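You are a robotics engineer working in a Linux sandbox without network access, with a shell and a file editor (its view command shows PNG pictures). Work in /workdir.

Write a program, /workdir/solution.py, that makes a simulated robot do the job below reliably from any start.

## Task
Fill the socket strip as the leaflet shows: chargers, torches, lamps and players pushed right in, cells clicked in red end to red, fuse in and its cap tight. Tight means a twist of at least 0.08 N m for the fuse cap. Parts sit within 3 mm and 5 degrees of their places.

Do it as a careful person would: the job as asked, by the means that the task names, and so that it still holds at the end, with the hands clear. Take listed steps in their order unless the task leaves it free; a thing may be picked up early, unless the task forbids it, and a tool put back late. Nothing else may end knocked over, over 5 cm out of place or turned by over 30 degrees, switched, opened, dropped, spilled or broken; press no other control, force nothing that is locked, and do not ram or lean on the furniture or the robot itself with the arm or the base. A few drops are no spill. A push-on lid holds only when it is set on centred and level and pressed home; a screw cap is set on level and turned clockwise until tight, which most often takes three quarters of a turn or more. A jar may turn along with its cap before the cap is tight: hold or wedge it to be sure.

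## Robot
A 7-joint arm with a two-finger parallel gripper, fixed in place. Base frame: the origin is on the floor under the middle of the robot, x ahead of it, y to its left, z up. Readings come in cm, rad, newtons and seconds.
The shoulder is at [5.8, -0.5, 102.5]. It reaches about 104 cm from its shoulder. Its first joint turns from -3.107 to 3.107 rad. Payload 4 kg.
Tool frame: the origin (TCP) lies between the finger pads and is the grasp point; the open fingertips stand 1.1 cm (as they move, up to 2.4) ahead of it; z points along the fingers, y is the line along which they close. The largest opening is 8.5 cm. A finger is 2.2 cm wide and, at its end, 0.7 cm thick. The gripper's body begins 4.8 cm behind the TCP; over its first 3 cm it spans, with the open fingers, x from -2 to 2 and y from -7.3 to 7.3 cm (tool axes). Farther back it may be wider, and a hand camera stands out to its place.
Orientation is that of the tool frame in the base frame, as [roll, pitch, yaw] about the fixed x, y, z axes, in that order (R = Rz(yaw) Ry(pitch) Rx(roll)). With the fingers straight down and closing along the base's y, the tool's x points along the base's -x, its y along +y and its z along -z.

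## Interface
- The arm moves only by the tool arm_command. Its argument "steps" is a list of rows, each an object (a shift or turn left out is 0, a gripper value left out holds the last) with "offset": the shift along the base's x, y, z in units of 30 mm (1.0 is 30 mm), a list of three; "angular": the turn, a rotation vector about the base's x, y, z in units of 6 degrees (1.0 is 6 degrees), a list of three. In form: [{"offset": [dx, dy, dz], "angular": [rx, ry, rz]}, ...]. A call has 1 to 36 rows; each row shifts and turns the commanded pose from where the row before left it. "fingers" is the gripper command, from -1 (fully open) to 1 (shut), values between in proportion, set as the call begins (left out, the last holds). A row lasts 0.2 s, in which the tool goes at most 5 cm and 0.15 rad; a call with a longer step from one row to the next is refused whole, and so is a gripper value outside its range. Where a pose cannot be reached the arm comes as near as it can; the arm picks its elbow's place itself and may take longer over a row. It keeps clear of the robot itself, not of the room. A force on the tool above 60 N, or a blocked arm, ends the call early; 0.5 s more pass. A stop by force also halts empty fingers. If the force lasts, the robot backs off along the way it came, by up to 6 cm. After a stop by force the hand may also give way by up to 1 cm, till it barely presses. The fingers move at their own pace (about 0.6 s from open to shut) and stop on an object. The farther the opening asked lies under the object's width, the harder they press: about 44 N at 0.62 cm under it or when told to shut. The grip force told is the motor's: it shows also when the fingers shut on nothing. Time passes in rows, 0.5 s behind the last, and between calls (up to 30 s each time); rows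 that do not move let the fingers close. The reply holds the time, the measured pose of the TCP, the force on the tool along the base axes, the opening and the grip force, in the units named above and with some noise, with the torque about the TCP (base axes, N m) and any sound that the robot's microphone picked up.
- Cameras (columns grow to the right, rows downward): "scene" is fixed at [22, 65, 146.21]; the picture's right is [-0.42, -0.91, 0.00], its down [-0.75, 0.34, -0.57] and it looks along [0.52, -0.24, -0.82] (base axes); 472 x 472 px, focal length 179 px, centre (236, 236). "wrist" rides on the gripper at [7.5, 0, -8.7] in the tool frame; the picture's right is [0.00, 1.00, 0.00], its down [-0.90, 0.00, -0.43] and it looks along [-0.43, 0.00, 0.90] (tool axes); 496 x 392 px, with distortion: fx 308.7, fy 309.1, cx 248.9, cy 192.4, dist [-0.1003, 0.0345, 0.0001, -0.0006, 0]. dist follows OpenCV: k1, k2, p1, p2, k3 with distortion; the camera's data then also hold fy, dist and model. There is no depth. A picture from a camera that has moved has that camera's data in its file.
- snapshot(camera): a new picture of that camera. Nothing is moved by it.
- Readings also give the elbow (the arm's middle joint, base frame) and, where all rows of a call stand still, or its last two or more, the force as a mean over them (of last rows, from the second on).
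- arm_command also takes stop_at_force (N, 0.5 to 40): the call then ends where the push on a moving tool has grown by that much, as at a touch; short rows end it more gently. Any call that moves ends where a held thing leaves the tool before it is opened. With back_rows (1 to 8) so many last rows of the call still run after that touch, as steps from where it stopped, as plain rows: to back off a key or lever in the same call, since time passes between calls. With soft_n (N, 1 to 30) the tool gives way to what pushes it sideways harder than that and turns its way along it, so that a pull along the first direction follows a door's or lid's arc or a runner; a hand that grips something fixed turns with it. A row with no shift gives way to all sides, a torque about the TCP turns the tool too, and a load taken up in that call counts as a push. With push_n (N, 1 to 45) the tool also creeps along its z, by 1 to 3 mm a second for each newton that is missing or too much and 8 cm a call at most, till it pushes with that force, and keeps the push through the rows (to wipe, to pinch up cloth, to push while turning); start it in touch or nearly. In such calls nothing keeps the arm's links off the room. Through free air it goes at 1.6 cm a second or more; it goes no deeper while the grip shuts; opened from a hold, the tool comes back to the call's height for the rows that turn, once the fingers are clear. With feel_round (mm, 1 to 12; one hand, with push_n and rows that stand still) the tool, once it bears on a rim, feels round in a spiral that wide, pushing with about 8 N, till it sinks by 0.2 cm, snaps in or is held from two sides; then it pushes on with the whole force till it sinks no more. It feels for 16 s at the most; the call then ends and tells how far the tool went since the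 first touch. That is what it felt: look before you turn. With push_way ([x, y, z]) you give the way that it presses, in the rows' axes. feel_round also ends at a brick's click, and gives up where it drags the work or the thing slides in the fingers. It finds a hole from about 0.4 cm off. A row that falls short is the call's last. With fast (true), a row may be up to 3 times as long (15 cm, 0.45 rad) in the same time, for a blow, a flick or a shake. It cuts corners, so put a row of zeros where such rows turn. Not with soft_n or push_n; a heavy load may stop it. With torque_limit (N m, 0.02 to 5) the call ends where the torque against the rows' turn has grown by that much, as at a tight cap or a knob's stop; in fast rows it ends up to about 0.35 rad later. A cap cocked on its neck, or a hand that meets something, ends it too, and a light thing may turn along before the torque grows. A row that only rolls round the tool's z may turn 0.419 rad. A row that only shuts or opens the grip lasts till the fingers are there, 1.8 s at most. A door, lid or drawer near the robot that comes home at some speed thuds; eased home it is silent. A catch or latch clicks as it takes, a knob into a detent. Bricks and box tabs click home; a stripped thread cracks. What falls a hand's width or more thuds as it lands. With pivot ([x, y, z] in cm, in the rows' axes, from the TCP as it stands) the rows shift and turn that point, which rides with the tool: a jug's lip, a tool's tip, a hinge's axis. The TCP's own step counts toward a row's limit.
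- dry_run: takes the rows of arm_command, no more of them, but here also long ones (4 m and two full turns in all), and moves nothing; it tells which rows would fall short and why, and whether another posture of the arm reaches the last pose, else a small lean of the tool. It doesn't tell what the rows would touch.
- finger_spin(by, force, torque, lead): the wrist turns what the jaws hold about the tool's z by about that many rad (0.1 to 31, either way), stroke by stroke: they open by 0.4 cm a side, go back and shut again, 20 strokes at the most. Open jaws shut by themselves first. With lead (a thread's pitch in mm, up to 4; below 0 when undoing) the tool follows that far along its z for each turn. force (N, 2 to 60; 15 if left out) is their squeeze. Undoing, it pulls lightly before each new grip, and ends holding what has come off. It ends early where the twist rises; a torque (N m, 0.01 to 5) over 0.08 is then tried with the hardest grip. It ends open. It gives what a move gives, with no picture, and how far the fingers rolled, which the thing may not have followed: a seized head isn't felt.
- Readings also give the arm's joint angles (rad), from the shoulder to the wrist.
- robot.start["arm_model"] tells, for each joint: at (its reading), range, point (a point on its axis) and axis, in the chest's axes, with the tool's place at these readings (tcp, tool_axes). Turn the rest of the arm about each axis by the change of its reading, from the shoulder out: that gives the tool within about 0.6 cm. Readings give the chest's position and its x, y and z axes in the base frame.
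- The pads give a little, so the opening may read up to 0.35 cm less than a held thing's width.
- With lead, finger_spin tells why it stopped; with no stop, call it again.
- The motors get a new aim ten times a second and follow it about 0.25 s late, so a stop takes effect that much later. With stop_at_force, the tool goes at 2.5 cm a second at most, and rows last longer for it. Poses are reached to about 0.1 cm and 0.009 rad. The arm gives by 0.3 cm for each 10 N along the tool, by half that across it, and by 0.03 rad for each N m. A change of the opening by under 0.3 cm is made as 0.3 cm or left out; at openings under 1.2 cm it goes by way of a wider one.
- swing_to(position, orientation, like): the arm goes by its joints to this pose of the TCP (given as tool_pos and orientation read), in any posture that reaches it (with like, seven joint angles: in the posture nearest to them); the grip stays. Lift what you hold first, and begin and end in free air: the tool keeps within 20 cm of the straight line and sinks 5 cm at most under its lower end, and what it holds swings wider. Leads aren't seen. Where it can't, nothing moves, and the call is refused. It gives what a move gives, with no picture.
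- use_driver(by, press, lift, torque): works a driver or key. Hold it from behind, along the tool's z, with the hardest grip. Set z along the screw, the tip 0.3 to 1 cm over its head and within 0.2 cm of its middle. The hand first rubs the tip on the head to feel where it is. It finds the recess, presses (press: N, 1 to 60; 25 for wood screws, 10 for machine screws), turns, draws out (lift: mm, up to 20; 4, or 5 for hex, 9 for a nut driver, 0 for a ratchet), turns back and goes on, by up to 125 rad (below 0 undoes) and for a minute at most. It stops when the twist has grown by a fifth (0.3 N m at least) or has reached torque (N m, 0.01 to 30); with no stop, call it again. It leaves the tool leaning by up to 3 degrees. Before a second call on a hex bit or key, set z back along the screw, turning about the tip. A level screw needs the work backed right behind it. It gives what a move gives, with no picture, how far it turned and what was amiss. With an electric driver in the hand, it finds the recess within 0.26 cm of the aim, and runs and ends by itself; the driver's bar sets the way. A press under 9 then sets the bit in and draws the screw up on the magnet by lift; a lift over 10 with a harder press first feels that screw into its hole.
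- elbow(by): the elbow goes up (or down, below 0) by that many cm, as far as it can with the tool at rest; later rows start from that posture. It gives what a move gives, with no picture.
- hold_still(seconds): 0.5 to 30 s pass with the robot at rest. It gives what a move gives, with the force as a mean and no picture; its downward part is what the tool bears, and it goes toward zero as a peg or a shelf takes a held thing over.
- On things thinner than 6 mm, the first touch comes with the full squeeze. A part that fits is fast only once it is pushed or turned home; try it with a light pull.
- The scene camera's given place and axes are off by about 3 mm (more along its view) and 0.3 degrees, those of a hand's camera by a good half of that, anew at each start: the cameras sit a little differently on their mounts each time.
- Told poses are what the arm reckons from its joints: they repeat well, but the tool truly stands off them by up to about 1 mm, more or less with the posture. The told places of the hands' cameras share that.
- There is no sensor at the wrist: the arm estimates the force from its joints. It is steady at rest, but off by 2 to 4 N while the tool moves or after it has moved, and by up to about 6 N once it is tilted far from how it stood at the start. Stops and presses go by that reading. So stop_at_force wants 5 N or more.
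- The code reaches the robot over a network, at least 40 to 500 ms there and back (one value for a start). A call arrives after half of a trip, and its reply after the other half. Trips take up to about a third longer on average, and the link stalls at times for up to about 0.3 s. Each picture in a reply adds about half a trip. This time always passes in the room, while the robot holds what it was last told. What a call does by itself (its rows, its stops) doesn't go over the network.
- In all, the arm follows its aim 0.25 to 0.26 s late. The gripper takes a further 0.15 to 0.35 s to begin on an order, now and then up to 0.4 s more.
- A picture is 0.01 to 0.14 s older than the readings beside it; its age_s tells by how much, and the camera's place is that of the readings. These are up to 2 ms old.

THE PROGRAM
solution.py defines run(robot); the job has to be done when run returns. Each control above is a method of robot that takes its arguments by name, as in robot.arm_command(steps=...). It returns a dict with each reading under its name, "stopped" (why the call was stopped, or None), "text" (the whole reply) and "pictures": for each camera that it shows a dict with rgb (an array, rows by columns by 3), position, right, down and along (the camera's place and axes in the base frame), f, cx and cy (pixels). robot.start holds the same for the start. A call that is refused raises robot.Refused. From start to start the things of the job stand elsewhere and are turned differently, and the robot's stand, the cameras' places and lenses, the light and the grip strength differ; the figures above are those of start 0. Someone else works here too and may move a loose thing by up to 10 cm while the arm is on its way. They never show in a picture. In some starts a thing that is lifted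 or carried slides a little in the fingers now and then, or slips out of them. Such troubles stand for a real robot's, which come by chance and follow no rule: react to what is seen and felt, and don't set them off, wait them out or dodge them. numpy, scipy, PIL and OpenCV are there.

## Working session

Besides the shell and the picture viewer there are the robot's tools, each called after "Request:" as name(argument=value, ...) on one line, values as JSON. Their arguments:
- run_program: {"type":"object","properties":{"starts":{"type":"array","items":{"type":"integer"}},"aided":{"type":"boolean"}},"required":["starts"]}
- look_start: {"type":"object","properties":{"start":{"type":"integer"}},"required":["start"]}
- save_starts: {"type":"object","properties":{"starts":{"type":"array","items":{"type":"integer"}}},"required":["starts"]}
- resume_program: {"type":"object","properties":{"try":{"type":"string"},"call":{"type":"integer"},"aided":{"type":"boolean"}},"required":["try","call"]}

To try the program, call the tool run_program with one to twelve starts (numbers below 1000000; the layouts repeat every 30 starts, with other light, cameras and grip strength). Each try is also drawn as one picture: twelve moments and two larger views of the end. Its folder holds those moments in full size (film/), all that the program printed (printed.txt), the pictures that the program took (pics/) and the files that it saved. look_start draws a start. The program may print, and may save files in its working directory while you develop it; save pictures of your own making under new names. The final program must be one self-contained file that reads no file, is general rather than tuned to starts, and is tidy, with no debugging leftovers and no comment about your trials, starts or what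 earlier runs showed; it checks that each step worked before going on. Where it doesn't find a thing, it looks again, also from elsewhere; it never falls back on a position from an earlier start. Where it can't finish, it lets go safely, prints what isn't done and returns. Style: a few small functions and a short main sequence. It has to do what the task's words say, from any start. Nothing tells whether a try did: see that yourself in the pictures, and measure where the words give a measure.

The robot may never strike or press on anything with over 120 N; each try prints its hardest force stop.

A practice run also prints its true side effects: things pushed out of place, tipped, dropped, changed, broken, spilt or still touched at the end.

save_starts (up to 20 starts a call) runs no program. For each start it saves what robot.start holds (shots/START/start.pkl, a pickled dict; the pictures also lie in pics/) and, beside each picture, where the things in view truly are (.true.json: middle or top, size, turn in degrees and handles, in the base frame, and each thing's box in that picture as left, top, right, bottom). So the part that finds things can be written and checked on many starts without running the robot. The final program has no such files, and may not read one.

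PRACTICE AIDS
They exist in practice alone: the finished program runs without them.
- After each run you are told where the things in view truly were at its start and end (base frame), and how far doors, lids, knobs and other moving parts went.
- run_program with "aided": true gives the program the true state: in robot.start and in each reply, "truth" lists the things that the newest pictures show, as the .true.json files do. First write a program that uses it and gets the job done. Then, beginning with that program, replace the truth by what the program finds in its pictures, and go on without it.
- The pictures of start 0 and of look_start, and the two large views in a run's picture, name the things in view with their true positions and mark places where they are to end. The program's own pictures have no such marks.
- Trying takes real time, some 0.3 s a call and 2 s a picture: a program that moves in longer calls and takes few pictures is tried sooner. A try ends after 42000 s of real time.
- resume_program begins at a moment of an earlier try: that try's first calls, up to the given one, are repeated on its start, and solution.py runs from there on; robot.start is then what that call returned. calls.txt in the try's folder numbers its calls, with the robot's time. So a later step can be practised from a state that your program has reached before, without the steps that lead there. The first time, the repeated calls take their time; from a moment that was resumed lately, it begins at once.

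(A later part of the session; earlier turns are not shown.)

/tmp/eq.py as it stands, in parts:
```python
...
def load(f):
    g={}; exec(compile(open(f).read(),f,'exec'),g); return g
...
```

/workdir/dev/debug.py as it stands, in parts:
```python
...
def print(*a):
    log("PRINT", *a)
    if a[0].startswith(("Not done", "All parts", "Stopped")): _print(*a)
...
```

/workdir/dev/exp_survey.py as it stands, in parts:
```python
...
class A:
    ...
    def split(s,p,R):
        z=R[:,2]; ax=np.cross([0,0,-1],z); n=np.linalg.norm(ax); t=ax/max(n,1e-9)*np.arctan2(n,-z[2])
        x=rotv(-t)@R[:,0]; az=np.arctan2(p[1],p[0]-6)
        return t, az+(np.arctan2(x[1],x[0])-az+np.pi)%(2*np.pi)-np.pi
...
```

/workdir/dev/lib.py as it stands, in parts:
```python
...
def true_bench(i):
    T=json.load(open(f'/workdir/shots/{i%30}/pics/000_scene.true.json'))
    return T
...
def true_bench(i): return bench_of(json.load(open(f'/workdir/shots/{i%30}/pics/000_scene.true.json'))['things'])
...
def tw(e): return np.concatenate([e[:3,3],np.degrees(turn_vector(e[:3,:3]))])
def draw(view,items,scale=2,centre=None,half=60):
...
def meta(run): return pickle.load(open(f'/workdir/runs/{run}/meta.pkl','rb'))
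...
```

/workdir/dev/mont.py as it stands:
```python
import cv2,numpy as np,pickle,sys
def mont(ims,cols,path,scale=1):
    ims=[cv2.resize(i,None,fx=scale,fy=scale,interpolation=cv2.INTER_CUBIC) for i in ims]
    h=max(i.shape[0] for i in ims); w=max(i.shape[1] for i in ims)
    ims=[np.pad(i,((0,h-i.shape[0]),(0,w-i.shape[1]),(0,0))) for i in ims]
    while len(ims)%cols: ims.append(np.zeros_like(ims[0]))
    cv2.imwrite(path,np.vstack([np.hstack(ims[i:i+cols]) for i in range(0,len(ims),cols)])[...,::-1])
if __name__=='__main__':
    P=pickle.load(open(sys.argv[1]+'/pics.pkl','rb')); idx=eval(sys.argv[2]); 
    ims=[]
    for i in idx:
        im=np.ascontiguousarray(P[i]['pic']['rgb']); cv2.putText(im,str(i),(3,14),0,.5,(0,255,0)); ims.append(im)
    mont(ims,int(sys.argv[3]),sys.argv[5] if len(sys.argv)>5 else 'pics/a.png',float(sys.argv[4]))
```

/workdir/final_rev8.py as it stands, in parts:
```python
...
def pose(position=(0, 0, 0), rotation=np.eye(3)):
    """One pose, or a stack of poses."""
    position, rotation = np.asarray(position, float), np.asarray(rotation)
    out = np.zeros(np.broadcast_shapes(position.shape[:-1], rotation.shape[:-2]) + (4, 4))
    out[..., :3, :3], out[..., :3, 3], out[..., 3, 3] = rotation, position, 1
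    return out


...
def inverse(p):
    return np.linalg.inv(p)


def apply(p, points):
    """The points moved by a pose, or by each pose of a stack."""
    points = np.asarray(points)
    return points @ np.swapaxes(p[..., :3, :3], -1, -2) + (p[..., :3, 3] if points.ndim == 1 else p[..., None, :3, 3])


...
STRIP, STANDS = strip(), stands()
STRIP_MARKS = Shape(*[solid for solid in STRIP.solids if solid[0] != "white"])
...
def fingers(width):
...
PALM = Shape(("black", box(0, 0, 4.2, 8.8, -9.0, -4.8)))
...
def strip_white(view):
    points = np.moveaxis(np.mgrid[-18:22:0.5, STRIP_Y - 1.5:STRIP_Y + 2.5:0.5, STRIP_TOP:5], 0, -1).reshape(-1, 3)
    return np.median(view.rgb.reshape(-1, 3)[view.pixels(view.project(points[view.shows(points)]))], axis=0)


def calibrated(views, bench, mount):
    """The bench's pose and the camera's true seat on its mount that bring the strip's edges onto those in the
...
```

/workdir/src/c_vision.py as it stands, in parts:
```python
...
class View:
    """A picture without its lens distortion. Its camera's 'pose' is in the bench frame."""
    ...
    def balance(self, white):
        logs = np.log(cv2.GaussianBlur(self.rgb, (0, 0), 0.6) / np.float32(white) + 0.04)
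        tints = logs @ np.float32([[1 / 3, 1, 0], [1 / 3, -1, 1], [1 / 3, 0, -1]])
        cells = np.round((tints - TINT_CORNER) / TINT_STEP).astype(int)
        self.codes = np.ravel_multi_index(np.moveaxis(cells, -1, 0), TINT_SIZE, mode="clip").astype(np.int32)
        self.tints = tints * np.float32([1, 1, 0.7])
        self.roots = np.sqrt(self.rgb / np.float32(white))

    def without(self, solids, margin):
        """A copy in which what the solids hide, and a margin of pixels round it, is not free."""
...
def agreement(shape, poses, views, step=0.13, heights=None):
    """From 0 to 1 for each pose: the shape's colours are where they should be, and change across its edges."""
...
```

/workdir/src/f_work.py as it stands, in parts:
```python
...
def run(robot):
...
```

```bash
cd /workdir && cat src/cb_bench.py; sed -n 60,380p src/c_vision.py
```

```text
# ---------------------------------------------------------------- finding the bench

@lru_cache(maxsize=None)
def bench_pattern(spacing):
    """Points on and round the strip and the stands, and how bright they are."""
    heights, tones = np.zeros(MAP_SIZE, np.float32), np.full(MAP_SIZE, -1.0, np.float32)
    for shape in (STANDS, STRIP):
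        pile(heights, shape, np.eye(4), tones)
    points = np.moveaxis(np.mgrid[-33:35:spacing, -14.6:17:spacing, 0:1], 0, -1).reshape(-1, 3)
    points = points[abs(points[:, 1]) > 2.5]
    points[:, 2] = padded(heights, 0.2)[map_cells(points)] - 0.2
    return np.float32(points), cv2.GaussianBlur(tones, (0, 0), 0.4 * spacing / MAP_STEP)[map_cells(points)]


def bench_likeness(benches, view, spacing):
    """How well the brightness in the picture follows the bench's pattern, for each pose of the bench."""
    points, tones = bench_pattern(spacing)
    blur = 0.4 * spacing * view.lens[0, 0] / (view.pose[2, 3] - TABLE_HEIGHT)
    light, scores = cv2.GaussianBlur(np.sqrt(view.rgb[..., 2]), (0, 0), blur), []
    light -= 0.8 * cv2.GaussianBlur(light, (0, 0), blur * 12 / spacing)
    for chunk in np.array_split(np.float32(benches), len(benches) // 1000 + 1):
        pixels = view.pixels(view.project(apply(chunk, points)))
        free = np.float32(view.free.take(pixels))
        seen, wanted = ((values - (values * free).sum(1, keepdims=True) / (free.sum(1, keepdims=True) + 1e-6)) * free
                        for values in (light.take(pixels), tones))
        scores.append((seen * wanted).mean(1) / np.sqrt((seen ** 2).mean(1) + 0.1) / tones.std())
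    return np.concatenate(scores)


def likely_bench(view, rng):
    """Where the view, posed in the base frame, looks most like a bench that faces the robot, and how much."""
    around, away, askew = np.mgrid[-180:180:2.5, 35:85:2.0, -48:49:6.0].reshape(3, -1)
    benches = spun(Z, around) @ pose(np.outer(away, Y) + TABLE_HEIGHT * Z) @ spun(Z, askew)
    scores = bench_likeness(benches, view, 2.0)
    for play, spacing in ((1.3, 1.5), (1.0, 1.0), (0.5, 1.0), (0.2, 0.5), (0.08, 0.5)):
        changes = nudged(np.eye(4), np.zeros(3), rng.normal(size=(20, 40, 6)) * play * [3, 0.8, 0, 0, 0, 0.025])
        benches = (benches[np.argsort(-scores)[:20], None] @ changes).reshape(-1, 4, 4)
        scores = bench_likeness(benches, view, spacing)
    return benches[scores.argmax()], scores.max()


def strip_white(view):
    points = np.moveaxis(np.mgrid[-18:22:0.5, STRIP_Y - 1.5:STRIP_Y + 2.5:0.5, STRIP_TOP:5], 0, -1).reshape(-1, 3)
    return np.median(view.rgb.reshape(-1, 3)[view.pixels(view.project(points[view.shows(points)]))], axis=0)


def calibrated(views, bench, mount):
    """The bench's pose and the camera's true seat on its mount that bring the strip's edges onto those in the
    views, and the share of the edges that then fit."""
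    stiffness, drift = np.zeros((12, 12)), np.zeros(12)
    stiffness[:6, :6], stiffness[6:, 6:] = leeway(np.array([1, 1, 0.002]), np.array([0.02, 0.02, 2])), leeway(0.2, 0.3)
    for reach in (8, 6, 4, 3, 2, 1.5, 1.5):
        rows, misses = [], []
        for view in views:
            view.pose = inverse(bench) @ view.told @ mount
            points, miss, gain = edge_misses(STRIP if reach > 3 else STRIP_MARKS, np.eye(4), view, reach, None)
            own = twist_rows(points, gain, view.pose[:3, 3]) @ np.kron(np.eye(2), view.pose[:3, :3])
            rows.append(np.hstack([twist_rows(points, gain, np.zeros(3)), -own]))
            misses.append(miss)
        change = robust_solve(np.vstack(rows), np.concatenate(misses), 0.4 * reach, stiffness, drift)
        bench, mount = (p @ nudged(np.eye(4), np.zeros(3), c) for p, c in ((bench, change[:6]), (mount, change[6:])))
        drift += change
    for view in views:
        view.pose = inverse(bench) @ view.told @ mount
    return bench, mount, (abs(np.concatenate(misses)) < 0.6).mean()


def leaflet_foot(views):
    """For each x of the height map: the y at which the views no longer show the table but the leaflet's pale sheet."""
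    floor = np.stack([MAP_X, MAP_Y, 0 * MAP_X], axis=-1)
    pale, seen = np.full(MAP_SIZE, 0.01), np.full(MAP_SIZE, 0.01)
    for view in views:
        pixels = view.pixels(view.project(floor))
        pale += COLOUR_TABLE[list(COLOURS).index("white")].take(view.codes.take(pixels)) * view.free.take(pixels)
        seen += view.free.take(pixels)
    sheet = cv2.blur(np.float32(pale / seen > 0.4) * (MAP_Y > LEAFLET_Y - 2), (41, 61)) > 0.5
    foot = np.where(sheet, MAP_Y, MAP_Y.max()).min(1)
    return minimum_filter1d(foot, 31).clip(LEAFLET_Y)[:, None]
    "pink": (0.09, (-0.1, 0.48, -0.32), (-1.05, 0.57, 0.06)),
    "orange": (0.11, (-0.4, 0.57, 0.68), (-1.3, 0.66, 0.8)),
    "yellow": (0.12, (-0.2, 0.13, 0.7), (-0.8, 0.21, 1.55), (-1.5, 0.28, 1.05)),
    "wood": (0.06, (-0.2, 0.08, 0.15), (-1.6, 0.16, 0.35)),
    "table": (0.05, (-0.4, 0.1, 0.08), (-1.8, 0.16, 0.2)),
    "shadow": (0.08, (-1.3, 0.2, 0.5), (-1.9, 0.32, 1.0)),
    "wall": (0.07, (-0.35, 0.2, 0.7), (-1.0, 0.25, 0.85))}
TINT_CORNER, TINT_STEP, TINT_SIZE = np.array([-2.8, -1.3, -1.1]), np.array([0.1, 0.03, 0.05]), (36, 92, 64)
DIRECTIONS = sphere(260)
SKIN_POINTS, EDGE_POINTS, BORDER = 64, 72, 24
TRUST_RESTING, TRUST_SEATED, TRUST_PLACED, TRUST_UNMOVED, TRUST_ASTRAY = 1.2, 1.3, 1.5, 1.15, 0.85


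def colour_table():
    """For each colour and each tint: how sure it is that the tint is this colour and not the background."""
    tints, likeness = np.indices(TINT_SIZE).reshape(3, -1).T * TINT_STEP + TINT_CORNER, {}
    for name, (scatter, *course) in COLOURS.items():
        scale = np.array([0.25, scatter, 1.7 * scatter])
        course = np.linspace(course[:-1], course[1:], 30).reshape(-1, 3)
        likeness[name] = (1 + KDTree(course / scale).query(tints / scale)[0] ** 2 / 8) ** -5
    background = 0.03 + 0.7 * likeness["table"] + 0.4 * likeness["wood"] + 0.5 * (likeness["wall"] + likeness["shadow"])
    return np.float32([np.maximum(own / (own + background), 0.5 * (name == "steel")) for name, own in likeness.items()])


COLOUR_TABLE = colour_table()


def colour_numbers(shape):
    return np.array([list(COLOURS).index(colour) for colour, _ in shape.solids])


class View:
    """A picture without its lens distortion. Its camera's 'pose' is in the bench frame."""

    def __init__(self, picture):
        rows, columns = picture["rgb"].shape[:2]
        fx, fy = picture["f"], picture.get("fy", picture["f"])
        lens = np.array([[fx, 0, picture["cx"]], [0, fy, picture["cy"]], [0, 0, 1]])
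        self.lens = lens + np.outer([BORDER, BORDER, 0], Z)
        x, y = cv2.initUndistortRectifyMap(lens, np.array(picture.get("dist", [0] * 5), float), None, self.lens,
                                           (columns + 2 * BORDER, rows + 2 * BORDER), cv2.CV_32FC1)
        self.rgb = cv2.remap(np.float32(picture["rgb"]), x, y, cv2.INTER_CUBIC, borderMode=cv2.BORDER_REPLICATE).clip(0)
        self.free = np.uint8((x > 2) & (y > 2) & (x < columns - 3) & (y < rows - 3))
        self.free[[0, -1]] = self.free[:, [0, -1]] = 0
        axes = np.column_stack([picture["right"], picture["down"], picture["along"]])
        self.pose = self.told = pose(picture["position"], Rotation.from_matrix(axes).as_matrix())

    def balance(self, white):
        logs = np.log(cv2.GaussianBlur(self.rgb, (0, 0), 0.6) / np.float32(white) + 0.04)
        tints = logs @ np.float32([[1 / 3, 1, 0], [1 / 3, -1, 1], [1 / 3, 0, -1]])
        cells = np.round((tints - TINT_CORNER) / TINT_STEP).astype(int)
        self.codes = np.ravel_multi_index(np.moveaxis(cells, -1, 0), TINT_SIZE, mode="clip").astype(np.int32)
        self.tints = tints * np.float32([1, 1, 0.7])
        self.roots = np.sqrt(self.rgb / np.float32(white))

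    def without(self, solids, margin):
        """A copy in which what the solids hide, and a margin of pixels round it, is not free."""
        view = copy(self)
        view.free = self.free.copy()
        for solid in (apply(inverse(self.pose), points) for points in solids):
            rays = (solid / np.maximum(solid[:, 2:], 0.5)) @ self.lens.T
            rim = cv2.convexHull(np.int32(rays[:, :2].round()))
            cv2.fillConvexPoly(view.free, rim, 0)
            cv2.polylines(view.free, [rim], True, 0, 2 * margin)
        return view

    def project(self, points):
        rays = apply(np.float32(self.lens @ inverse(self.pose)[:3]), points)
        return rays[..., :2] / np.maximum(rays[..., 2:], 1e-3)

    def pixels(self, spots):
        """Indices into the flattened picture; spots outside it fall on its rim, which is never free."""
        rows, columns = self.free.shape
        return (np.clip(spots[..., 1] + 0.5, 0, rows - 1).astype(np.int32) * columns
                + np.clip(spots[..., 0] + 0.5, 0, columns - 1).astype(np.int32))

    def shows(self, points):
        return self.free.take(self.pixels(self.project(points))) > 0


@lru_cache(maxsize=None)
def template(shape, direction):
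    """What the shape shows from one of the DIRECTIONS: skin and edge points, the edges' sides, the colours, and
    which edges are on its outline."""
    eye = shape.middle + DIRECTIONS[direction] * 25
    skin, facing, skin_solid = shape.faces(eye)
    edge, _, side, edge_solid = shape.outline(eye)
    i, j = spread(facing, SKIN_POINTS)[0], spread(np.ones(len(edge)), EDGE_POINTS)[0]
    sides = np.vstack([0 * skin[i], -side[j], side[j]])
    colours = colour_numbers(shape)[np.concatenate([skin_solid[i], edge_solid[j]])]
    outermost = ~shape.hides(2 * (edge[j] + 0.1 * side[j]) - eye, eye)
    return np.float32(np.vstack([skin[i], edge[j], edge[j]])), np.float32(sides), colours, outermost


def agreement(shape, poses, views, step=0.13, heights=None):
    """From 0 to 1 for each pose: the shape's colours are where they should be, and change across its edges."""
    sums, counts, edges = np.zeros((2, len(poses))), np.zeros((2, len(poses))), np.s_[:, SKIN_POINTS:]
    for view in views:
        eyes = np.einsum("nji,nj->ni", poses[:, :3, :3], view.pose[:3, 3] - poses[:, :3, 3]) - shape.middle
        used, which = np.unique((np.float32(eyes) @ np.float32(DIRECTIONS.T)).argmax(1), return_inverse=True)
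        points, sides, colours, outermost = (np.array(column) for column in zip(*(template(shape, d) for d in used)))
        points = apply(np.float32(poses), (points + step * sides)[which])
        pixels = view.pixels(view.project(points))
        inner, outer = pixels[:, :-EDGE_POINTS], pixels[:, -EDGE_POINTS:]
        match = COLOUR_TABLE[colours[which], view.codes.take(inner)]
        tints = view.tints.reshape(-1, 3)
        contrast = tints.take(inner[edges], 0) - tints.take(outer, 0)
        contrast = np.einsum("nmk,nmk->nm", contrast, contrast)
        beyond = COLOUR_TABLE[colours[which][edges], view.codes.take(outer)] * outermost[which]
        match[edges] = (0.25 + 0.75 * match[edges]) * (1 - 0.6 * beyond ** 2) * contrast / (contrast + 0.04)
        weight = view.free.take(inner) * (20 / np.linalg.norm(eyes, axis=1, keepdims=True))
        if heights is not None:
            weight *= in_sight(points[:, :-EDGE_POINTS], view.pose[:3, 3], heights)
        sums += np.add.reduceat(match * weight, [0, SKIN_POINTS], axis=1).T
        counts += np.add.reduceat(weight, [0, SKIN_POINTS], axis=1).T
    return np.sqrt(((sums + 2) / (counts + 10)).prod(0))


def edge_misses(shape, at, view, reach, heights):
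    """The shape's edges against the nearest edges in the picture: for each point its place, the pixels
    that it should move, and the pixels that it moves by for each cm along the bench's axes."""
    eye = view.pose[:3, 3]
    points, along, side, solid = shape.outline(apply(inverse(at), eye))
    points, along, side = apply(at, points), along @ at[:3, :3].T, side @ at[:3, :3].T
    spots = view.project(points)
    across = unit(view.project(points + 0.01 * along) - spots)[:, ::-1] * [1, -1]
    gain = np.stack([((view.project(points + 0.01 * axis) - spots) * across).sum(1) * 100 for axis in (X, Y, Z)], 1)
    outward = np.sign((gain * side).sum(1, keepdims=True))
    steps = np.arange(-reach - 2, reach + 2.01, 0.25)
    lines = np.float32(spots[:, None] + (across * outward)[:, None] * steps[:, None])
    pixels = view.pixels(lines)
    keep = view.free.take(pixels).all(1) & (True if heights is None else in_sight(points, eye, heights))
    if not keep.any():
        return np.zeros((0, 3)), np.zeros(0), np.zeros((0, 3))
    profile = cv2.remap(view.roots, lines[keep], None, cv2.INTER_CUBIC)
    slope = np.linalg.norm(profile[:, 4:] - profile[:, :-4], axis=2)
    before, here, after = slope[:, 5:-7], slope[:, 6:-6], slope[:, 7:-5]
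    own = COLOUR_TABLE[colour_numbers(shape)[solid[keep], None], view.codes.take(pixels[keep])]
    polarity = 0.3 + own[:, :-16] * (1 - 0.5 * own[:, 16:])
    merit = ((here >= before) & (here >= after) & (here > 0.025)) * np.minimum(here, 0.15) * polarity
    best = np.arange(len(merit)), (merit * np.exp(-0.5 * (steps[8:-8] / reach) ** 2)).argmax(1)
    bend = np.maximum(2 * here[best] - before[best] - after[best], 1e-6)
    misses = steps[8:-8][best[1]] + 0.125 * (after[best] - before[best]) / bend
    found = merit[best] > 0
    return points[keep][found], misses[found], (gain * outward)[keep][found]


def twist_rows(points, gain, centre):
    return np.hstack([gain, np.cross(points - centre, gain)])


def robust_solve(rows, misses, scale, stiffness, drift):
    """The change that fits most of the misses, held back by a prior from which we have already drifted."""
    change = np.zeros(rows.shape[1])
    for width in (3 * scale, 2 * scale, scale, scale, scale):
        weighted = rows.T / (1 + ((misses - rows @ change) / width) ** 2) ** 2 / (1 + scale ** 2)
        change = np.linalg.solve(weighted @ rows + stiffness, weighted @ misses - stiffness @ drift)
    return change


def leeway(shift, degrees, axes=np.eye(3)):
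    """The stiffness of a prior that leaves so much play along and about the axes."""
    both = np.kron(np.eye(2), axes)
    return both @ np.diag(np.concatenate([np.ones(3) * shift, np.ones(3) * degrees * DEG]) ** -2.0) @ both.T


def refine(shape, at, views, stiffness, heights=None, reaches=(4, 3, 2, 1.5)):
    """The pose nearby at which the shape's edges lie on those in the pictures."""
    drift = np.zeros(6)
    for reach in reaches:
        points, misses, gain = map(np.concatenate, zip(*(edge_misses(shape, at, v, reach, heights) for v in views)))
        change = robust_solve(twist_rows(points, gain, apply(at, shape.middle)), misses, 0.4 * reach, stiffness, drift)
        at, drift = nudged(at, shape.middle, change), drift + change
    return at


def distinct(shape, poses, scores, count, apart):
    """The best of the poses, no two of them with all corners nearer to each other than 'apart'."""
    probes, chosen, scores = apply(poses, shape.middle + np.diag(np.ptp(shape.corners, axis=0) / 2)), [], scores.copy()
    while len(chosen) < count and scores.max() > 0:
        chosen.append(scores.argmax())
        scores[np.linalg.norm(probes - probes[chosen[-1]], axis=2).max(1) < apart] = 0
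    return poses[chosen]


def climb(shape, poses, views, play, rng, axes=np.eye(3)):
    """Moves each pose by shrinking random steps to where it agrees best with the pictures."""
    blur = min(0.35, 0.3 * np.ptp(shape.corners, axis=0).min())
    for share in np.geomspace(1, 0.2, 8):
        changes = rng.normal(size=(len(poses), 40, 6)) * play * share @ np.kron(np.eye(2), axes.T)
        changes[:, 0] = 0
        tries = nudged(poses[:, None], shape.middle, changes).reshape(-1, 4, 4)
        scores = agreement(shape, tries, views, max(0.13, blur * share ** 0.6)).reshape(len(poses), -1)
        weights = np.exp((scores - scores.max(1, keepdims=True)) / (0.3 * scores.std(1, keepdims=True) + 1e-6))
        poses = nudged(poses, shape.middle, np.einsum("nm,nmk->nk", weights / weights.sum(1, keepdims=True), changes))
    return poses


def coloured_spots(kind, views, heights, area, count=10):
    """Places over the height map, within the area, round which all views show the colour of such a part."""
    colour, size, step = kind.colour, kind.size, min(0.7, kind.size / 2)
    grid = np.mgrid[WALL_X:50:step, TABLE_FRONT:MAP_Y[area].max():step, step + 0.1:12:1.7 * step]
    grid = np.float32(np.moveaxis(grid, 0, -1))
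    total, seen = np.zeros(grid.shape[:3]), np.full(grid.shape[:3], 0.3)
    for view in views:
        match = COLOUR_TABLE[list(COLOURS).index(colour)].take(view.codes)
        blur = 0.3 * size * view.lens[0, 0] / view.pose[2, 3]
        match = cv2.GaussianBlur(match, (0, 0), blur) - 0.6 * cv2.GaussianBlur(match, (0, 0), 2.5 * blur)
        pixels = view.pixels(view.project(grid))
        total += match.take(pixels) * view.free.take(pixels)
        seen += view.free.take(pixels)
    over = grid[..., 2] - padded(heights, 0.4 * step)[map_cells(grid)]
    scores, spots = total / seen * ((over > 0) & (over < 10 * step) & area[map_cells(grid)]), []
    while len(spots) < count and scores.max() > 0.06:
        spots.append(grid[np.unravel_index(scores.argmax(), scores.shape)])
        scores[np.linalg.norm(grid[..., :2] - spots[-1][:2], axis=-1) < 1 + 0.7 * size] = 0
    return spots


def at_rest(shape, poses, heights, ground):
    """From 0 to 1 for each pose: the shape neither floats over the ground nor is sunk in the heights."""
    points = apply(np.float32(poses), np.float32(shape.surface(shape.radius / 3)))
    cells = map_cells(points)
    floating = (points[..., 2] - ground[cells]).min(1).clip(0)
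    return np.exp(-floating / 3) * (points[..., 2] > heights[cells] - 0.3).mean(1)


def settled(shape, at, heights):
    """The pose into which the shape sinks and tips under its weight."""
    ground = cv2.erode(heights, np.ones((5, 5))) - 5 * (MAP_Y < TABLE_FRONT)
    for _ in range(3):
        points = apply(at, shape.surface(min(shape.radius / 10, 0.25)))
        rises = twist_rows(points, np.tile(Z, (len(points), 1)), apply(at, shape.middle))[:, 2:5]
        gaps = points[:, 2] - ground[map_cells(points)]
        near = (gaps > -0.7) & (gaps < 2)
        change = linprog([1, 0, 0], -rises[near], gaps[near], bounds=[(-1, 2), (-0.15, 0.15), (-0.15, 0.15)]).x
        at = nudged(at, shape.middle, np.array([0, 0, *change, 0]))
    return at


def laid(shape, at, views, heights):
    """The pose nearby at which the shape both rests and has its edges on those in the pictures."""
    level = leeway(np.array([0.3, 0.3, 0.01]), np.array([0.2, 0.2, 8]))
    for reaches in ((4, 3), (2, 1.5)):
        at = refine(shape, settled(shape, at, heights), views, level, heights, reaches)
    return at


def nearest_views(views, point):
    return sorted((v for v in views if v.shows(point)), key=lambda v: np.linalg.norm(v.pose[:3, 3] - point))[:3]


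def fitted(shape, poses, views, heights):
    """Pairs of agreement and pose: the poses refined on the pictures' edges, the first two also laid to rest."""
    free = np.array([refine(shape, at, views, leeway(0.3, 8), heights) for at in poses])
    poses = np.concatenate([free, [laid(shape, at, views, heights) for at in free[:2]]])
    scores = agreement(shape, poses, views, heights=heights) * at_rest(shape, poses, heights, padded(heights, 0.5))
    return list(zip(scores * np.where(np.arange(len(poses)) < len(free), 1, TRUST_RESTING), poses))


def scattered(kind, spot, level, rng, count=2400):
    """Random poses round the spot, on the table or at the level; in a third of them the part leans on something."""
    leans = turn(rng.normal(size=(count, 3)) * [0.45, 0.45, 0] * (rng.random((count, 1)) < 1 / 3))
    turns = spun(Z, rng.uniform(0, 360, count)) @ pose(rotation=leans)
    poses = turns @ kind.rests[rng.integers(len(kind.rests), size=count)]
    middles = spot[:2] + rng.normal(size=(count, 2)) * (0.2 + 0.15 * kind.size)
    bottoms = rng.uniform(0, 1.2, count) + rng.choice([0, 0, level], count)
    poses[:, :2, 3] += middles - apply(poses, kind.anchor)[:, :2]
    poses[:, 2, 3] += bottoms - apply(poses, kind.shape.corners)[..., 2].min(1)
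    return poses


def search(kind, spots, views, heights, rng):
    """Pairs of agreement and pose: resting poses near the spots that agree with the pictures."""
    shape, seeds, ground, results = kind.shape, [], padded(heights, 0.5), []
    for spot in spots:
        near, poses = nearest_views(views, spot), scattered(kind, spot, max(ground[map_cells(spot)] - 1.2, 0), rng)
        scores = agreement(shape, poses, near, 0.35) * at_rest(shape, poses, heights, ground)
        seeds.append((scores.max(), distinct(shape, poses, scores, 10, 0.5 * shape.radius), near))
    for first, poses, near in sorted(seeds, key=lambda seed: -seed[0])[:3]:
        if len(poses) and all(first > 0.6 * score for score, _ in results):
            poses = climb(shape, poses, near, np.array([0.4, 0.4, 0.4, 0.16, 0.16, 0.2]), rng)
            poses = distinct(shape, poses, agreement(shape, poses, near, heights=heights), 4, 0.5)
            results += fitted(shape, poses, near, heights)
    return results


def locate(kind, spots, seats, last, area, views, heights, rng):
    """The part's agreement with the pictures and its pose within the area. The seats are pairs of trust and pose.
    More is asked of a pose among the neighbour's things; of two as good, that near the last one wins."""
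    def unmoved(at):
        return last is not None and np.linalg.norm(apply(at - last, shape.middle)) < 1.5

    shape, results = kind.shape, search(kind, spots, views, heights, rng)
    if last is not None and (near := nearest_views(views, apply(last, shape.middle))):
        results += fitted(shape, [last], near, heights)
    results = [(score * TRUST_ASTRAY ** (apply(at, shape.middle)[0] > NEIGHBOURS_X), at) for score, at in results]
    for trust, at in seats:
        near = nearest_views(views, apply(at, shape.middle))
        if near and agreement(shape, at[None], near, 0.3, heights)[0] > 0.3:
            at = refine(shape, at, near, leeway(0.06, 1), heights)
            results.append((trust * agreement(shape, at[None], near, heights=heights)[0], at))
    results = [(score, at) for score, at in results if area[map_cells(apply(at, shape.middle))]]
    return max(results, key=lambda result: result[0] * TRUST_UNMOVED ** unmoved(result[1]), default=(0, None))


def seating(kind, goal, views, heights):
    """The pose of a part at its goal: the goal itself, unless the pictures plainly show it standing high or askew."""
    tilts = range(-kind.play, kind.play + 1, 2)
    lifts, about_x, about_y = np.array(list(product((0, 0.12, 0.35, 0.7), tilts, tilts))).T
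    poses = pose(goal[:3, 3] + np.outer(lifts, Z)) @ spun(X, about_x) @ spun(Y, about_y) @ pose(rotation=goal[:3, :3])
    scores = agreement(kind.shape, poses, views, heights=heights)
    amiss = (lifts > 0.3) | (np.hypot(about_x, about_y) > 3)
    return poses[scores.argmax()] if scores.max() > 1.03 * scores[~amiss].max() else goal
```

```bash
cd /workdir; cat > dev/tcal.py <<'E'
exec(open('/workdir/dev/lib.py').read())
from multiprocessing import Pool
def cal_views(run):
    M=meta(run); n=next(i for i,m in enumerate(M) if m['white'] is not None); V=[]
    fs=sorted(glob.glob(f'/workdir/runs/{run}/pics/*_wrist.png'),key=lambda f:int(os.path.basename(f).split('_')[0]))
    for i in range(n):
        m=M[i]; f=fs[i+len(fs)-len(M)]; pic=json.load(open(f[:-3]+'json')); pic['rgb']=cv2.imread(f)[...,::-1]; v=View(pic); v.pose,v.tool,v.told=m['pose'],m['tool'],m['told']
        v=v.without([apply(v.tool,q) for s in (fingers(round(m['width'],1)),PALM) for _,q in s.solids],9); v.balance(strip_white(v)); V.append(v)
    return V,M[n-1]['bench'],M[n]['bench'],true_bench(int(run.split('start')[1]))
def one(run):
    V,coarse,fine,T=cal_views(run); out=[]
    for dx in (0,-2.2,2.2):
        b,m,fit=calibrated(V[-5:],(coarse if dx==0 else T@pose(X*dx)),np.eye(4)); out.append('%5.2f/%.2f'%((inverse(T)@b)[0,3],fit))
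    return '%s n%d coarse %s | %s'%(run,len(V),tw(inverse(T)@coarse)[[0,1,5]],' '.join(out))
if __name__=='__main__':
    runs=[os.path.basename(os.path.dirname(f)) for p in ('040','043','044') for f in sorted(glob.glob(f'/workdir/runs/{p}_*/meta.pkl'))]
    with Pool(2) as pl:
        for r in pl.imap(one,runs): print(r,flush=True)
    V,coarse,fine,T=cal_views('044_start143'); ims=[]
    for v in V:
        v.pose=inverse(coarse)@v.told; ims.append(draw(v,[(STRIP,np.eye(4))],1))
    mont(ims[1:],3,'pics/a.png')
E
time python dev/tcal.py
```

```text
040_start114 n7 coarse [ 0.12  0.13 -0.05] |  0.12/0.95 -2.35/0.65  2.27/0.56
040_start117 n7 coarse [ 0.46 -0.15 -0.25] |  0.09/0.86 -2.43/0.74  2.21/0.58
040_start120 n7 coarse [-0.03 -0.12  0.01] | -0.05/0.95 -2.53/0.66  2.31/0.55
040_start121 n7 coarse [-0.06 -0.08  0.88] | -0.04/0.85 -2.46/0.53  2.20/0.50
040_start122 n7 coarse [-0.07  0.04  0.1 ] |  0.11/0.92 -2.48/0.77  2.49/0.54
040_start123 n7 coarse [ 0.12 -0.17  0.07] |  0.06/0.91 -2.37/0.63  2.29/0.55
040_start124 n7 coarse [ 0.04 -0.01 -0.44] | -0.01/0.76 -2.55/0.61  2.20/0.56
040_start125 n7 coarse [-0.14 -0.12  0.1 ] | -0.01/0.94 -2.50/0.67  2.25/0.52
040_start126 n7 coarse [-0.18 -0.12 -0.02] | -0.07/0.89 -2.58/0.61  2.45/0.67
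040_start127 n7 coarse [-0.09 -0.01 -0.15] | -0.06/0.93 -2.18/0.49  2.24/0.48
043_start125 n7 coarse [-0.15 -0.25 -0.07] |  0.00/0.93 -2.49/0.68  2.24/0.52
043_start128 n7 coarse [ 0.12 -0.21 -0.41] |  0.01/0.92 -2.48/0.46  2.20/0.52
043_start129 n7 coarse [0.33 0.14 0.17] |  0.12/0.74 -2.44/0.59  2.49/0.58
043_start130 n7 coarse [-0.08 -0.08 -0.24] |  0.10/0.95 -2.44/0.65  2.46/0.51
043_start131 n7 coarse [-0.01 -0.02 -0.34] |  0.14/0.93 -2.31/0.61  2.45/0.55
043_start132 n7 coarse [-0.15 -0.17 -0.17] | -0.04/0.91 -2.26/0.54  2.21/0.47
043_start133 n7 coarse [ 0.09 -0.09  0.47] | -0.01/0.85 -2.41/0.48  2.20/0.49
043_start134 n7 coarse [ 0.01 -0.19 -0.55] |  0.06/0.85 -2.42/0.67  2.26/0.62
043_start135 n7 coarse [ 0.12 -0.21 -0.39] | -0.07/0.88 -2.59/0.65  2.22/0.52
043_start136 n7 coarse [-0.2  -0.03 -0.53] |  0.11/0.78 -2.09/0.51  2.37/0.51
044_start137 n7 coarse [ 0.08 -0.3  -0.08] |  0.06/0.95 -2.37/0.58  2.23/0.51
044_start138 n7 coarse [ 0.19 -0.01  0.14] |  0.01/0.90 -2.43/0.48  2.34/0.54
044_start139 n7 coarse [0.03 0.13 0.13] |  0.02/0.89 -2.54/0.77  2.49/0.68
044_start140 n7 coarse [ 0.19 -0.17 -0.21] |  0.13/0.89 -2.42/0.72  2.23/0.51
044_start141 n7 coarse [-0.06  0.24 -0.3 ] |  0.12/0.88 -1.95/0.55  2.23/0.54
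044_start142 n7 coarse [-0.1  -0.06 -0.03] | -0.03/0.94 -2.45/0.64  2.30/0.53
044_start143 n7 coarse [2.89 0.17 0.26] |  2.46/0.60 -2.54/0.66  2.46/0.61
044_start144 n7 coarse [-0.06 -0.02 -0.29] |  0.12/0.94 -2.37/0.59  2.29/0.49
044_start145 n7 coarse [-0.14  0.12 -0.06] |  0.02/0.85 -1.96/0.52  2.38/0.54
044_start146 n7 coarse [-0.17  0.   -0.03] | -0.05/0.87 -2.45/0.48  2.23/0.52
044_start147 n7 coarse [ 0.18 -0.13 -0.07] |  0.03/0.81 -2.53/0.66  2.27/0.57
044_start148 n7 coarse [ 0.34  0.26 -0.14] |  0.02/0.86 -2.52/0.67  2.50/0.59
real	0m21.166s
user	0m39.708s
sys	0m0.522s
```

View /workdir/pics/a.png

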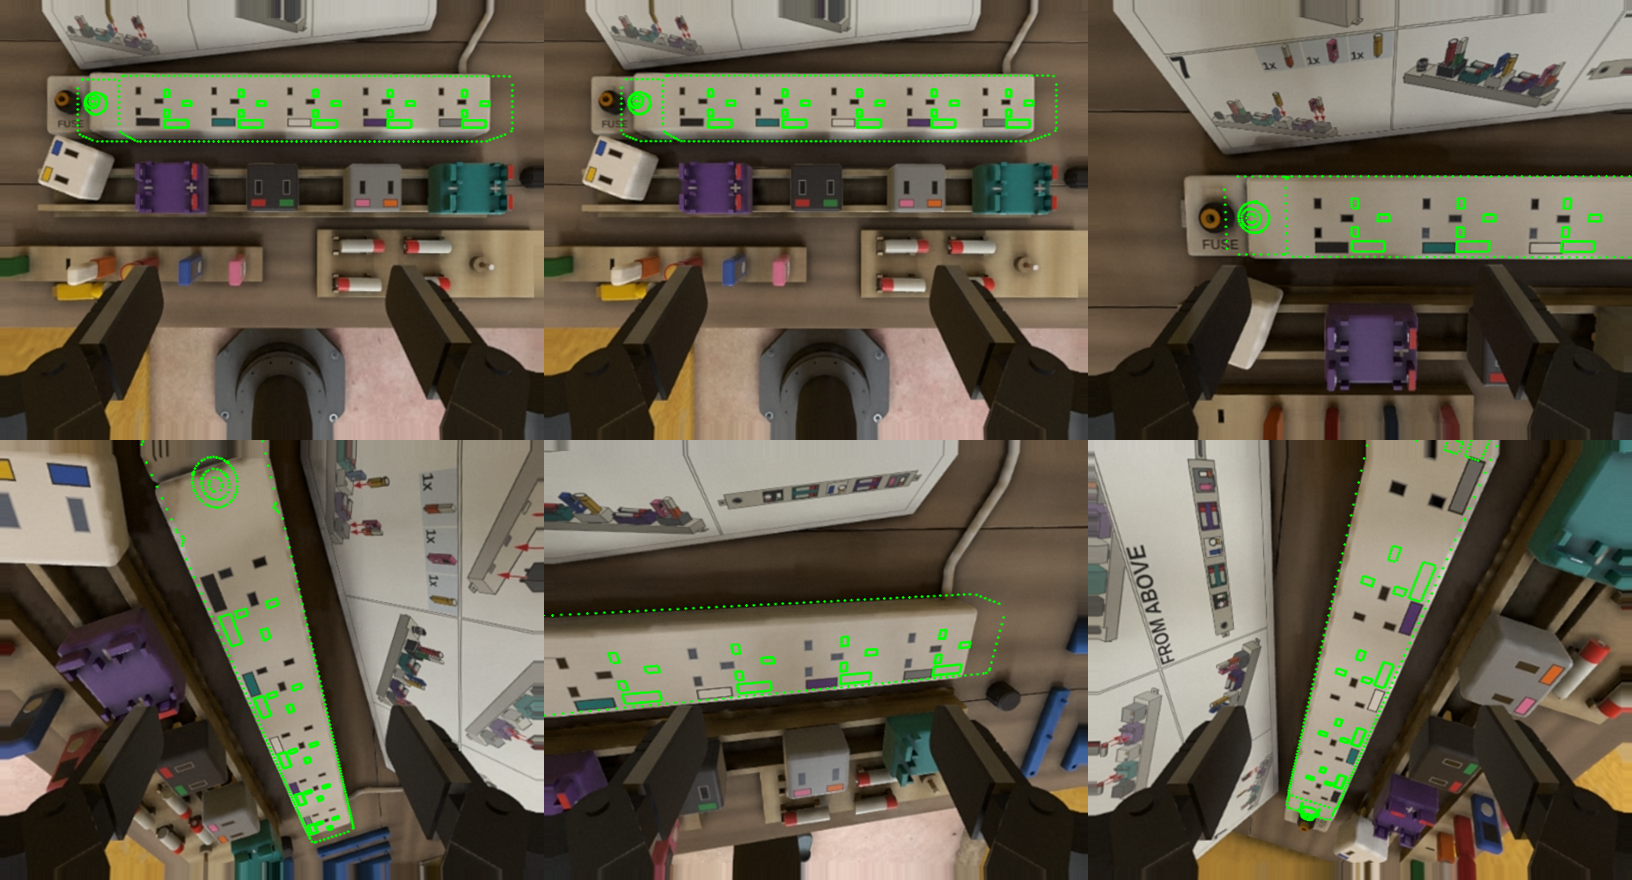

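```bash
cd /workdir && cat > dev/tcal2.py <<'E'
exec(open('/workdir/dev/tcal.py').read().split('def one')[0])
def one(run):
    V,coarse,fine,T=cal_views(run); V=V[-5:]; out=[]; rng=np.random.default_rng(1)
    xs=np.arange(-12,12,.1)
    for v in V: v.pose=inverse(coarse)@v.told
    s=agreement(STRIP_MARKS,pose(np.outer(xs,X)),V,0.2); b=xs[s.argmax()]; second=s[abs(xs-b)>1]
    out.append('slide %5.2f err %5.2f s %.2f 2nd %.2f at %5.1f'%(b,(inverse(T)@coarse@pose(b*X))[0,3],s.max(),second.max(),xs[abs(xs-b)>1][second.argmax()]-b))
    for start in (coarse@pose(b*X),T@pose(X*-2.2),T@pose(X*2.2),T@pose(X*8.2),T@pose(X*-8.2)):
        bb,m,fit=calibrated(V,start,np.eye(4)); out.append('%5.2f/%.2f'%((inverse(T)@bb)[0,3],agreement(STRIP_MARKS,np.eye(4)[None],V)[0]))
    return '%s | %s'%(run,' '.join(out))
if __name__=='__main__':
    runs=[os.path.basename(os.path.dirname(f)) for p in ('031','033','034','040','043','044') for f in sorted(glob.glob(f'/workdir/runs/{p}_*/meta.pkl'))]
    with Pool(2) as pl:
        for r in pl.imap(one,runs): print(r,flush=True)
E
time python dev/tcal2.py
```

```text
031_start10 | slide -0.20 err  0.03 s 0.55 2nd 0.28 at  -8.2  0.14/0.62 -2.29/0.05  2.17/0.08  8.33/0.29 -8.06/0.33
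031_start11 | slide -0.10 err  0.02 s 0.54 2nd 0.26 at  -8.3 -0.06/0.59 -2.55/0.06  2.07/0.09  8.14/0.28 -8.26/0.31
031_start12 | slide -0.10 err -0.26 s 0.45 2nd 0.23 at  -8.2  0.01/0.61 -2.13/0.07  2.51/0.05  8.21/0.29 -8.19/0.33
031_start13 | slide  0.10 err -0.13 s 0.53 2nd 0.32 at  -8.2  0.03/0.61 -2.10/0.09  2.34/0.06  8.22/0.30 -8.18/0.35
031_start14 | slide -0.00 err -0.12 s 0.52 2nd 0.27 at  -8.2 -0.03/0.58 -2.58/0.05  2.43/0.05  8.16/0.27 -8.23/0.31
031_start15 | slide -0.10 err  0.18 s 0.53 2nd 0.29 at  -8.2  0.05/0.55 -2.51/0.05  2.19/0.07  8.26/0.25 -8.15/0.29
031_start16 | slide -0.10 err -0.01 s 0.45 2nd 0.25 at  -8.1  0.15/0.56 -2.34/0.06  2.32/0.09  8.35/0.26 -8.05/0.29
031_start17 | slide  0.10 err -0.07 s 0.49 2nd 0.27 at  -8.2  0.03/0.62 -2.43/0.07  2.34/0.07  8.21/0.29 -8.17/0.34
033_start18 | slide -0.10 err  0.10 s 0.57 2nd 0.31 at  -8.2  0.13/0.59 -2.48/0.05  2.27/0.09  8.33/0.27 -8.06/0.31
033_start19 | slide -0.10 err  0.05 s 0.52 2nd 0.29 at  -8.2 -0.02/0.61 -2.58/0.05  2.29/0.06  8.18/0.29 -8.22/0.33
033_start20 | slide -0.00 err  0.05 s 0.57 2nd 0.29 at  -8.2  0.07/0.57 -2.47/0.05  2.36/0.06  8.27/0.26 -8.13/0.30
033_start21 | slide -0.00 err -0.15 s 0.54 2nd 0.29 at  -8.2 -0.01/0.57 -2.55/0.05  2.14/0.08  8.19/0.27 -8.21/0.30
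033_start22 | slide  0.10 err  0.24 s 0.52 2nd 0.28 at  -8.3  0.02/0.59 -2.57/0.05  2.23/0.07  8.24/0.28 -8.17/0.31
033_start23 | slide -0.00 err -0.08 s 0.44 2nd 0.22 at  -8.2  0.14/0.60 -2.20/0.06  2.52/0.06  8.35/0.27 -8.05/0.32
034_start24 | slide -0.00 err -0.02 s 0.54 2nd 0.29 at  -8.2  0.04/0.61 -2.41/0.06  2.44/0.06  8.24/0.28 -8.16/0.33
034_start25 | slide -0.00 err  0.17 s 0.50 2nd 0.27 at  -8.2  0.03/0.58 -2.47/0.05  2.15/0.07  8.23/0.27 -8.17/0.31
034_start26 | slide -0.20 err  0.14 s 0.59 2nd 0.32 at  -8.2  0.07/0.62 -2.47/0.05  2.27/0.07  8.26/0.31 -8.13/0.33
034_start27 | slide -0.10 err -0.14 s 0.51 2nd 0.25 at  -8.2 -0.00/0.59 -2.47/0.06  2.33/0.06  8.20/0.27 -8.20/0.31
034_start28 | slide  0.10 err -0.20 s 0.48 2nd 0.28 at  -8.2 -0.04/0.59 -2.61/0.05  2.48/0.04  8.16/0.28 -8.24/0.31
034_start29 | slide -0.10 err  0.05 s 0.52 2nd 0.27 at  -8.2 -0.01/0.62 -2.50/0.06  2.03/0.09  8.19/0.29 -8.21/0.33
040_start114 | slide -0.00 err  0.12 s 0.54 2nd 0.26 at  -8.3  0.12/0.59 -2.35/0.06  2.27/0.08  8.31/0.26 -8.08/0.30
040_start117 | slide -0.30 err  0.16 s 0.51 2nd 0.28 at  -8.2  0.09/0.57 -2.43/0.05  2.21/0.08  8.30/0.27 -8.11/0.30
040_start120 | slide -0.00 err -0.03 s 0.59 2nd 0.31 at  -8.2 -0.05/0.60 -2.53/0.06  2.31/0.07  8.14/0.27 -8.25/0.32
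040_start121 | slide  0.10 err  0.04 s 0.43 2nd 0.24 at  -8.3 -0.04/0.61 -2.46/0.06  2.20/0.07  8.18/0.29 -8.23/0.32
040_start122 | slide  0.10 err  0.03 s 0.57 2nd 0.30 at  -8.2  0.11/0.60 -2.48/0.05  2.49/0.06  8.31/0.28 -8.09/0.33
040_start123 | slide -0.10 err  0.02 s 0.44 2nd 0.25 at  -8.3  0.06/0.56 -2.37/0.06  2.29/0.08  8.26/0.25 -8.14/0.29
040_start124 | slide -0.00 err  0.04 s 0.54 2nd 0.28 at  -8.3 -0.01/0.54 -2.55/0.05  2.20/0.07  8.19/0.25 -8.20/0.29
040_start125 | slide  0.10 err -0.04 s 0.55 2nd 0.29 at  -8.2 -0.01/0.59 -2.50/0.06  2.25/0.07  8.18/0.27 -8.22/0.32
040_start126 | slide  0.10 err -0.08 s 0.57 2nd 0.30 at  -8.2 -0.07/0.61 -2.58/0.05  2.45/0.04  8.12/0.30 -8.27/0.33
040_start127 | slide -0.00 err -0.09 s 0.51 2nd 0.27 at  -8.3 -0.06/0.59 -2.18/0.08  2.24/0.06  8.15/0.27 -8.25/0.31
043_start125 | slide -0.00 err -0.15 s 0.44 2nd 0.26 at  -8.1  0.00/0.59 -2.49/0.06  2.24/0.06  8.19/0.28 -8.20/0.31
043_start128 | slide -0.20 err -0.08 s 0.52 2nd 0.30 at  -8.2  0.01/0.61 -2.48/0.06  2.20/0.07  8.21/0.29 -8.19/0.33
043_start129 | slide -0.10 err  0.23 s 0.54 2nd 0.29 at  -8.2  0.12/0.59 -2.44/0.05  2.49/0.06  8.32/0.29 -8.08/0.31
043_start130 | slide -0.00 err -0.08 s 0.52 2nd 0.28 at  -8.2  0.10/0.57 -2.44/0.05  2.46/0.06  8.30/0.26 -8.09/0.29
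043_start131 | slide -0.00 err -0.01 s 0.48 2nd 0.26 at  -8.2  0.14/0.57 -2.31/0.06  2.45/0.06  8.34/0.26 -8.06/0.30
043_start132 | slide -0.00 err -0.15 s 0.51 2nd 0.28 at  -8.2 -0.04/0.61 -2.26/0.07  2.21/0.06  8.16/0.29 -8.23/0.33
043_start133 | slide -0.10 err -0.01 s 0.52 2nd 0.28 at  -8.1 -0.01/0.58 -2.41/0.06  2.20/0.08  8.18/0.27 -8.21/0.31
043_start134 | slide -0.10 err -0.09 s 0.52 2nd 0.29 at  -8.1  0.06/0.58 -2.42/0.05  2.26/0.07  8.25/0.27 -8.14/0.31
043_start135 | slide -0.30 err -0.18 s 0.42 2nd 0.25 at  -8.2 -0.07/0.56 -2.59/0.06  2.22/0.07  8.11/0.26 -8.28/0.30
043_start136 | slide -0.10 err -0.30 s 0.40 2nd 0.24 at  -8.2  0.11/0.56 -2.09/0.08  2.37/0.06  8.31/0.26 -8.09/0.30
044_start137 | slide -0.10 err -0.02 s 0.43 2nd 0.25 at  -8.2  0.06/0.61 -2.37/0.06  2.23/0.08  8.26/0.28 -8.13/0.32
044_start138 | slide -0.20 err -0.01 s 0.51 2nd 0.25 at  -8.2  0.01/0.55 -2.43/0.06  2.34/0.06  8.21/0.25 -8.19/0.29
044_start139 | slide -0.00 err  0.03 s 0.58 2nd 0.32 at  -8.2  0.02/0.58 -2.54/0.05  2.49/0.05  8.23/0.26 -8.17/0.33
044_start140 | slide -0.10 err  0.09 s 0.50 2nd 0.28 at  -8.2  0.13/0.60 -2.42/0.05  2.23/0.08  8.33/0.28 -8.07/0.32
044_start141 | slide -0.10 err -0.16 s 0.43 2nd 0.25 at  -8.2  0.12/0.63 -1.95/0.08  2.23/0.10  8.32/0.30 -8.08/0.34
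044_start142 | slide -0.00 err -0.10 s 0.56 2nd 0.31 at  -8.2 -0.03/0.60 -2.45/0.06  2.30/0.07  8.16/0.28 -8.23/0.32
044_start143 | slide -2.80 err  0.09 s 0.47 2nd 0.26 at  -8.3  0.01/0.61 -2.54/0.05  2.46/0.05  8.21/0.28 -8.19/0.33
044_start144 | slide -0.00 err -0.06 s 0.54 2nd 0.31 at  -8.2  0.12/0.59 -2.37/0.06  2.29/0.08  8.32/0.27 -8.08/0.32
044_start145 | slide -0.00 err -0.14 s 0.41 2nd 0.22 at  -8.2  0.02/0.61 -1.96/0.09  2.38/0.06  8.23/0.28 -8.18/0.33
044_start146 | slide  0.10 err -0.07 s 0.61 2nd 0.33 at  -8.2 -0.05/0.62 -2.45/0.06  2.23/0.07  8.15/0.32 -8.25/0.34
044_start147 | slide -0.10 err  0.08 s 0.57 2nd 0.30 at  -8.2  0.03/0.57 -2.53/0.05  2.27/0.06  8.20/0.26 -8.18/0.30
044_start148 | slide -0.20 err  0.14 s 0.50 2nd 0.25 at  -8.2  0.02/0.57 -2.52/0.05  2.50/0.05  8.22/0.26 -8.17/0.31
real	0m55.473s
user	1m48.276s
sys	0m0.657s
```

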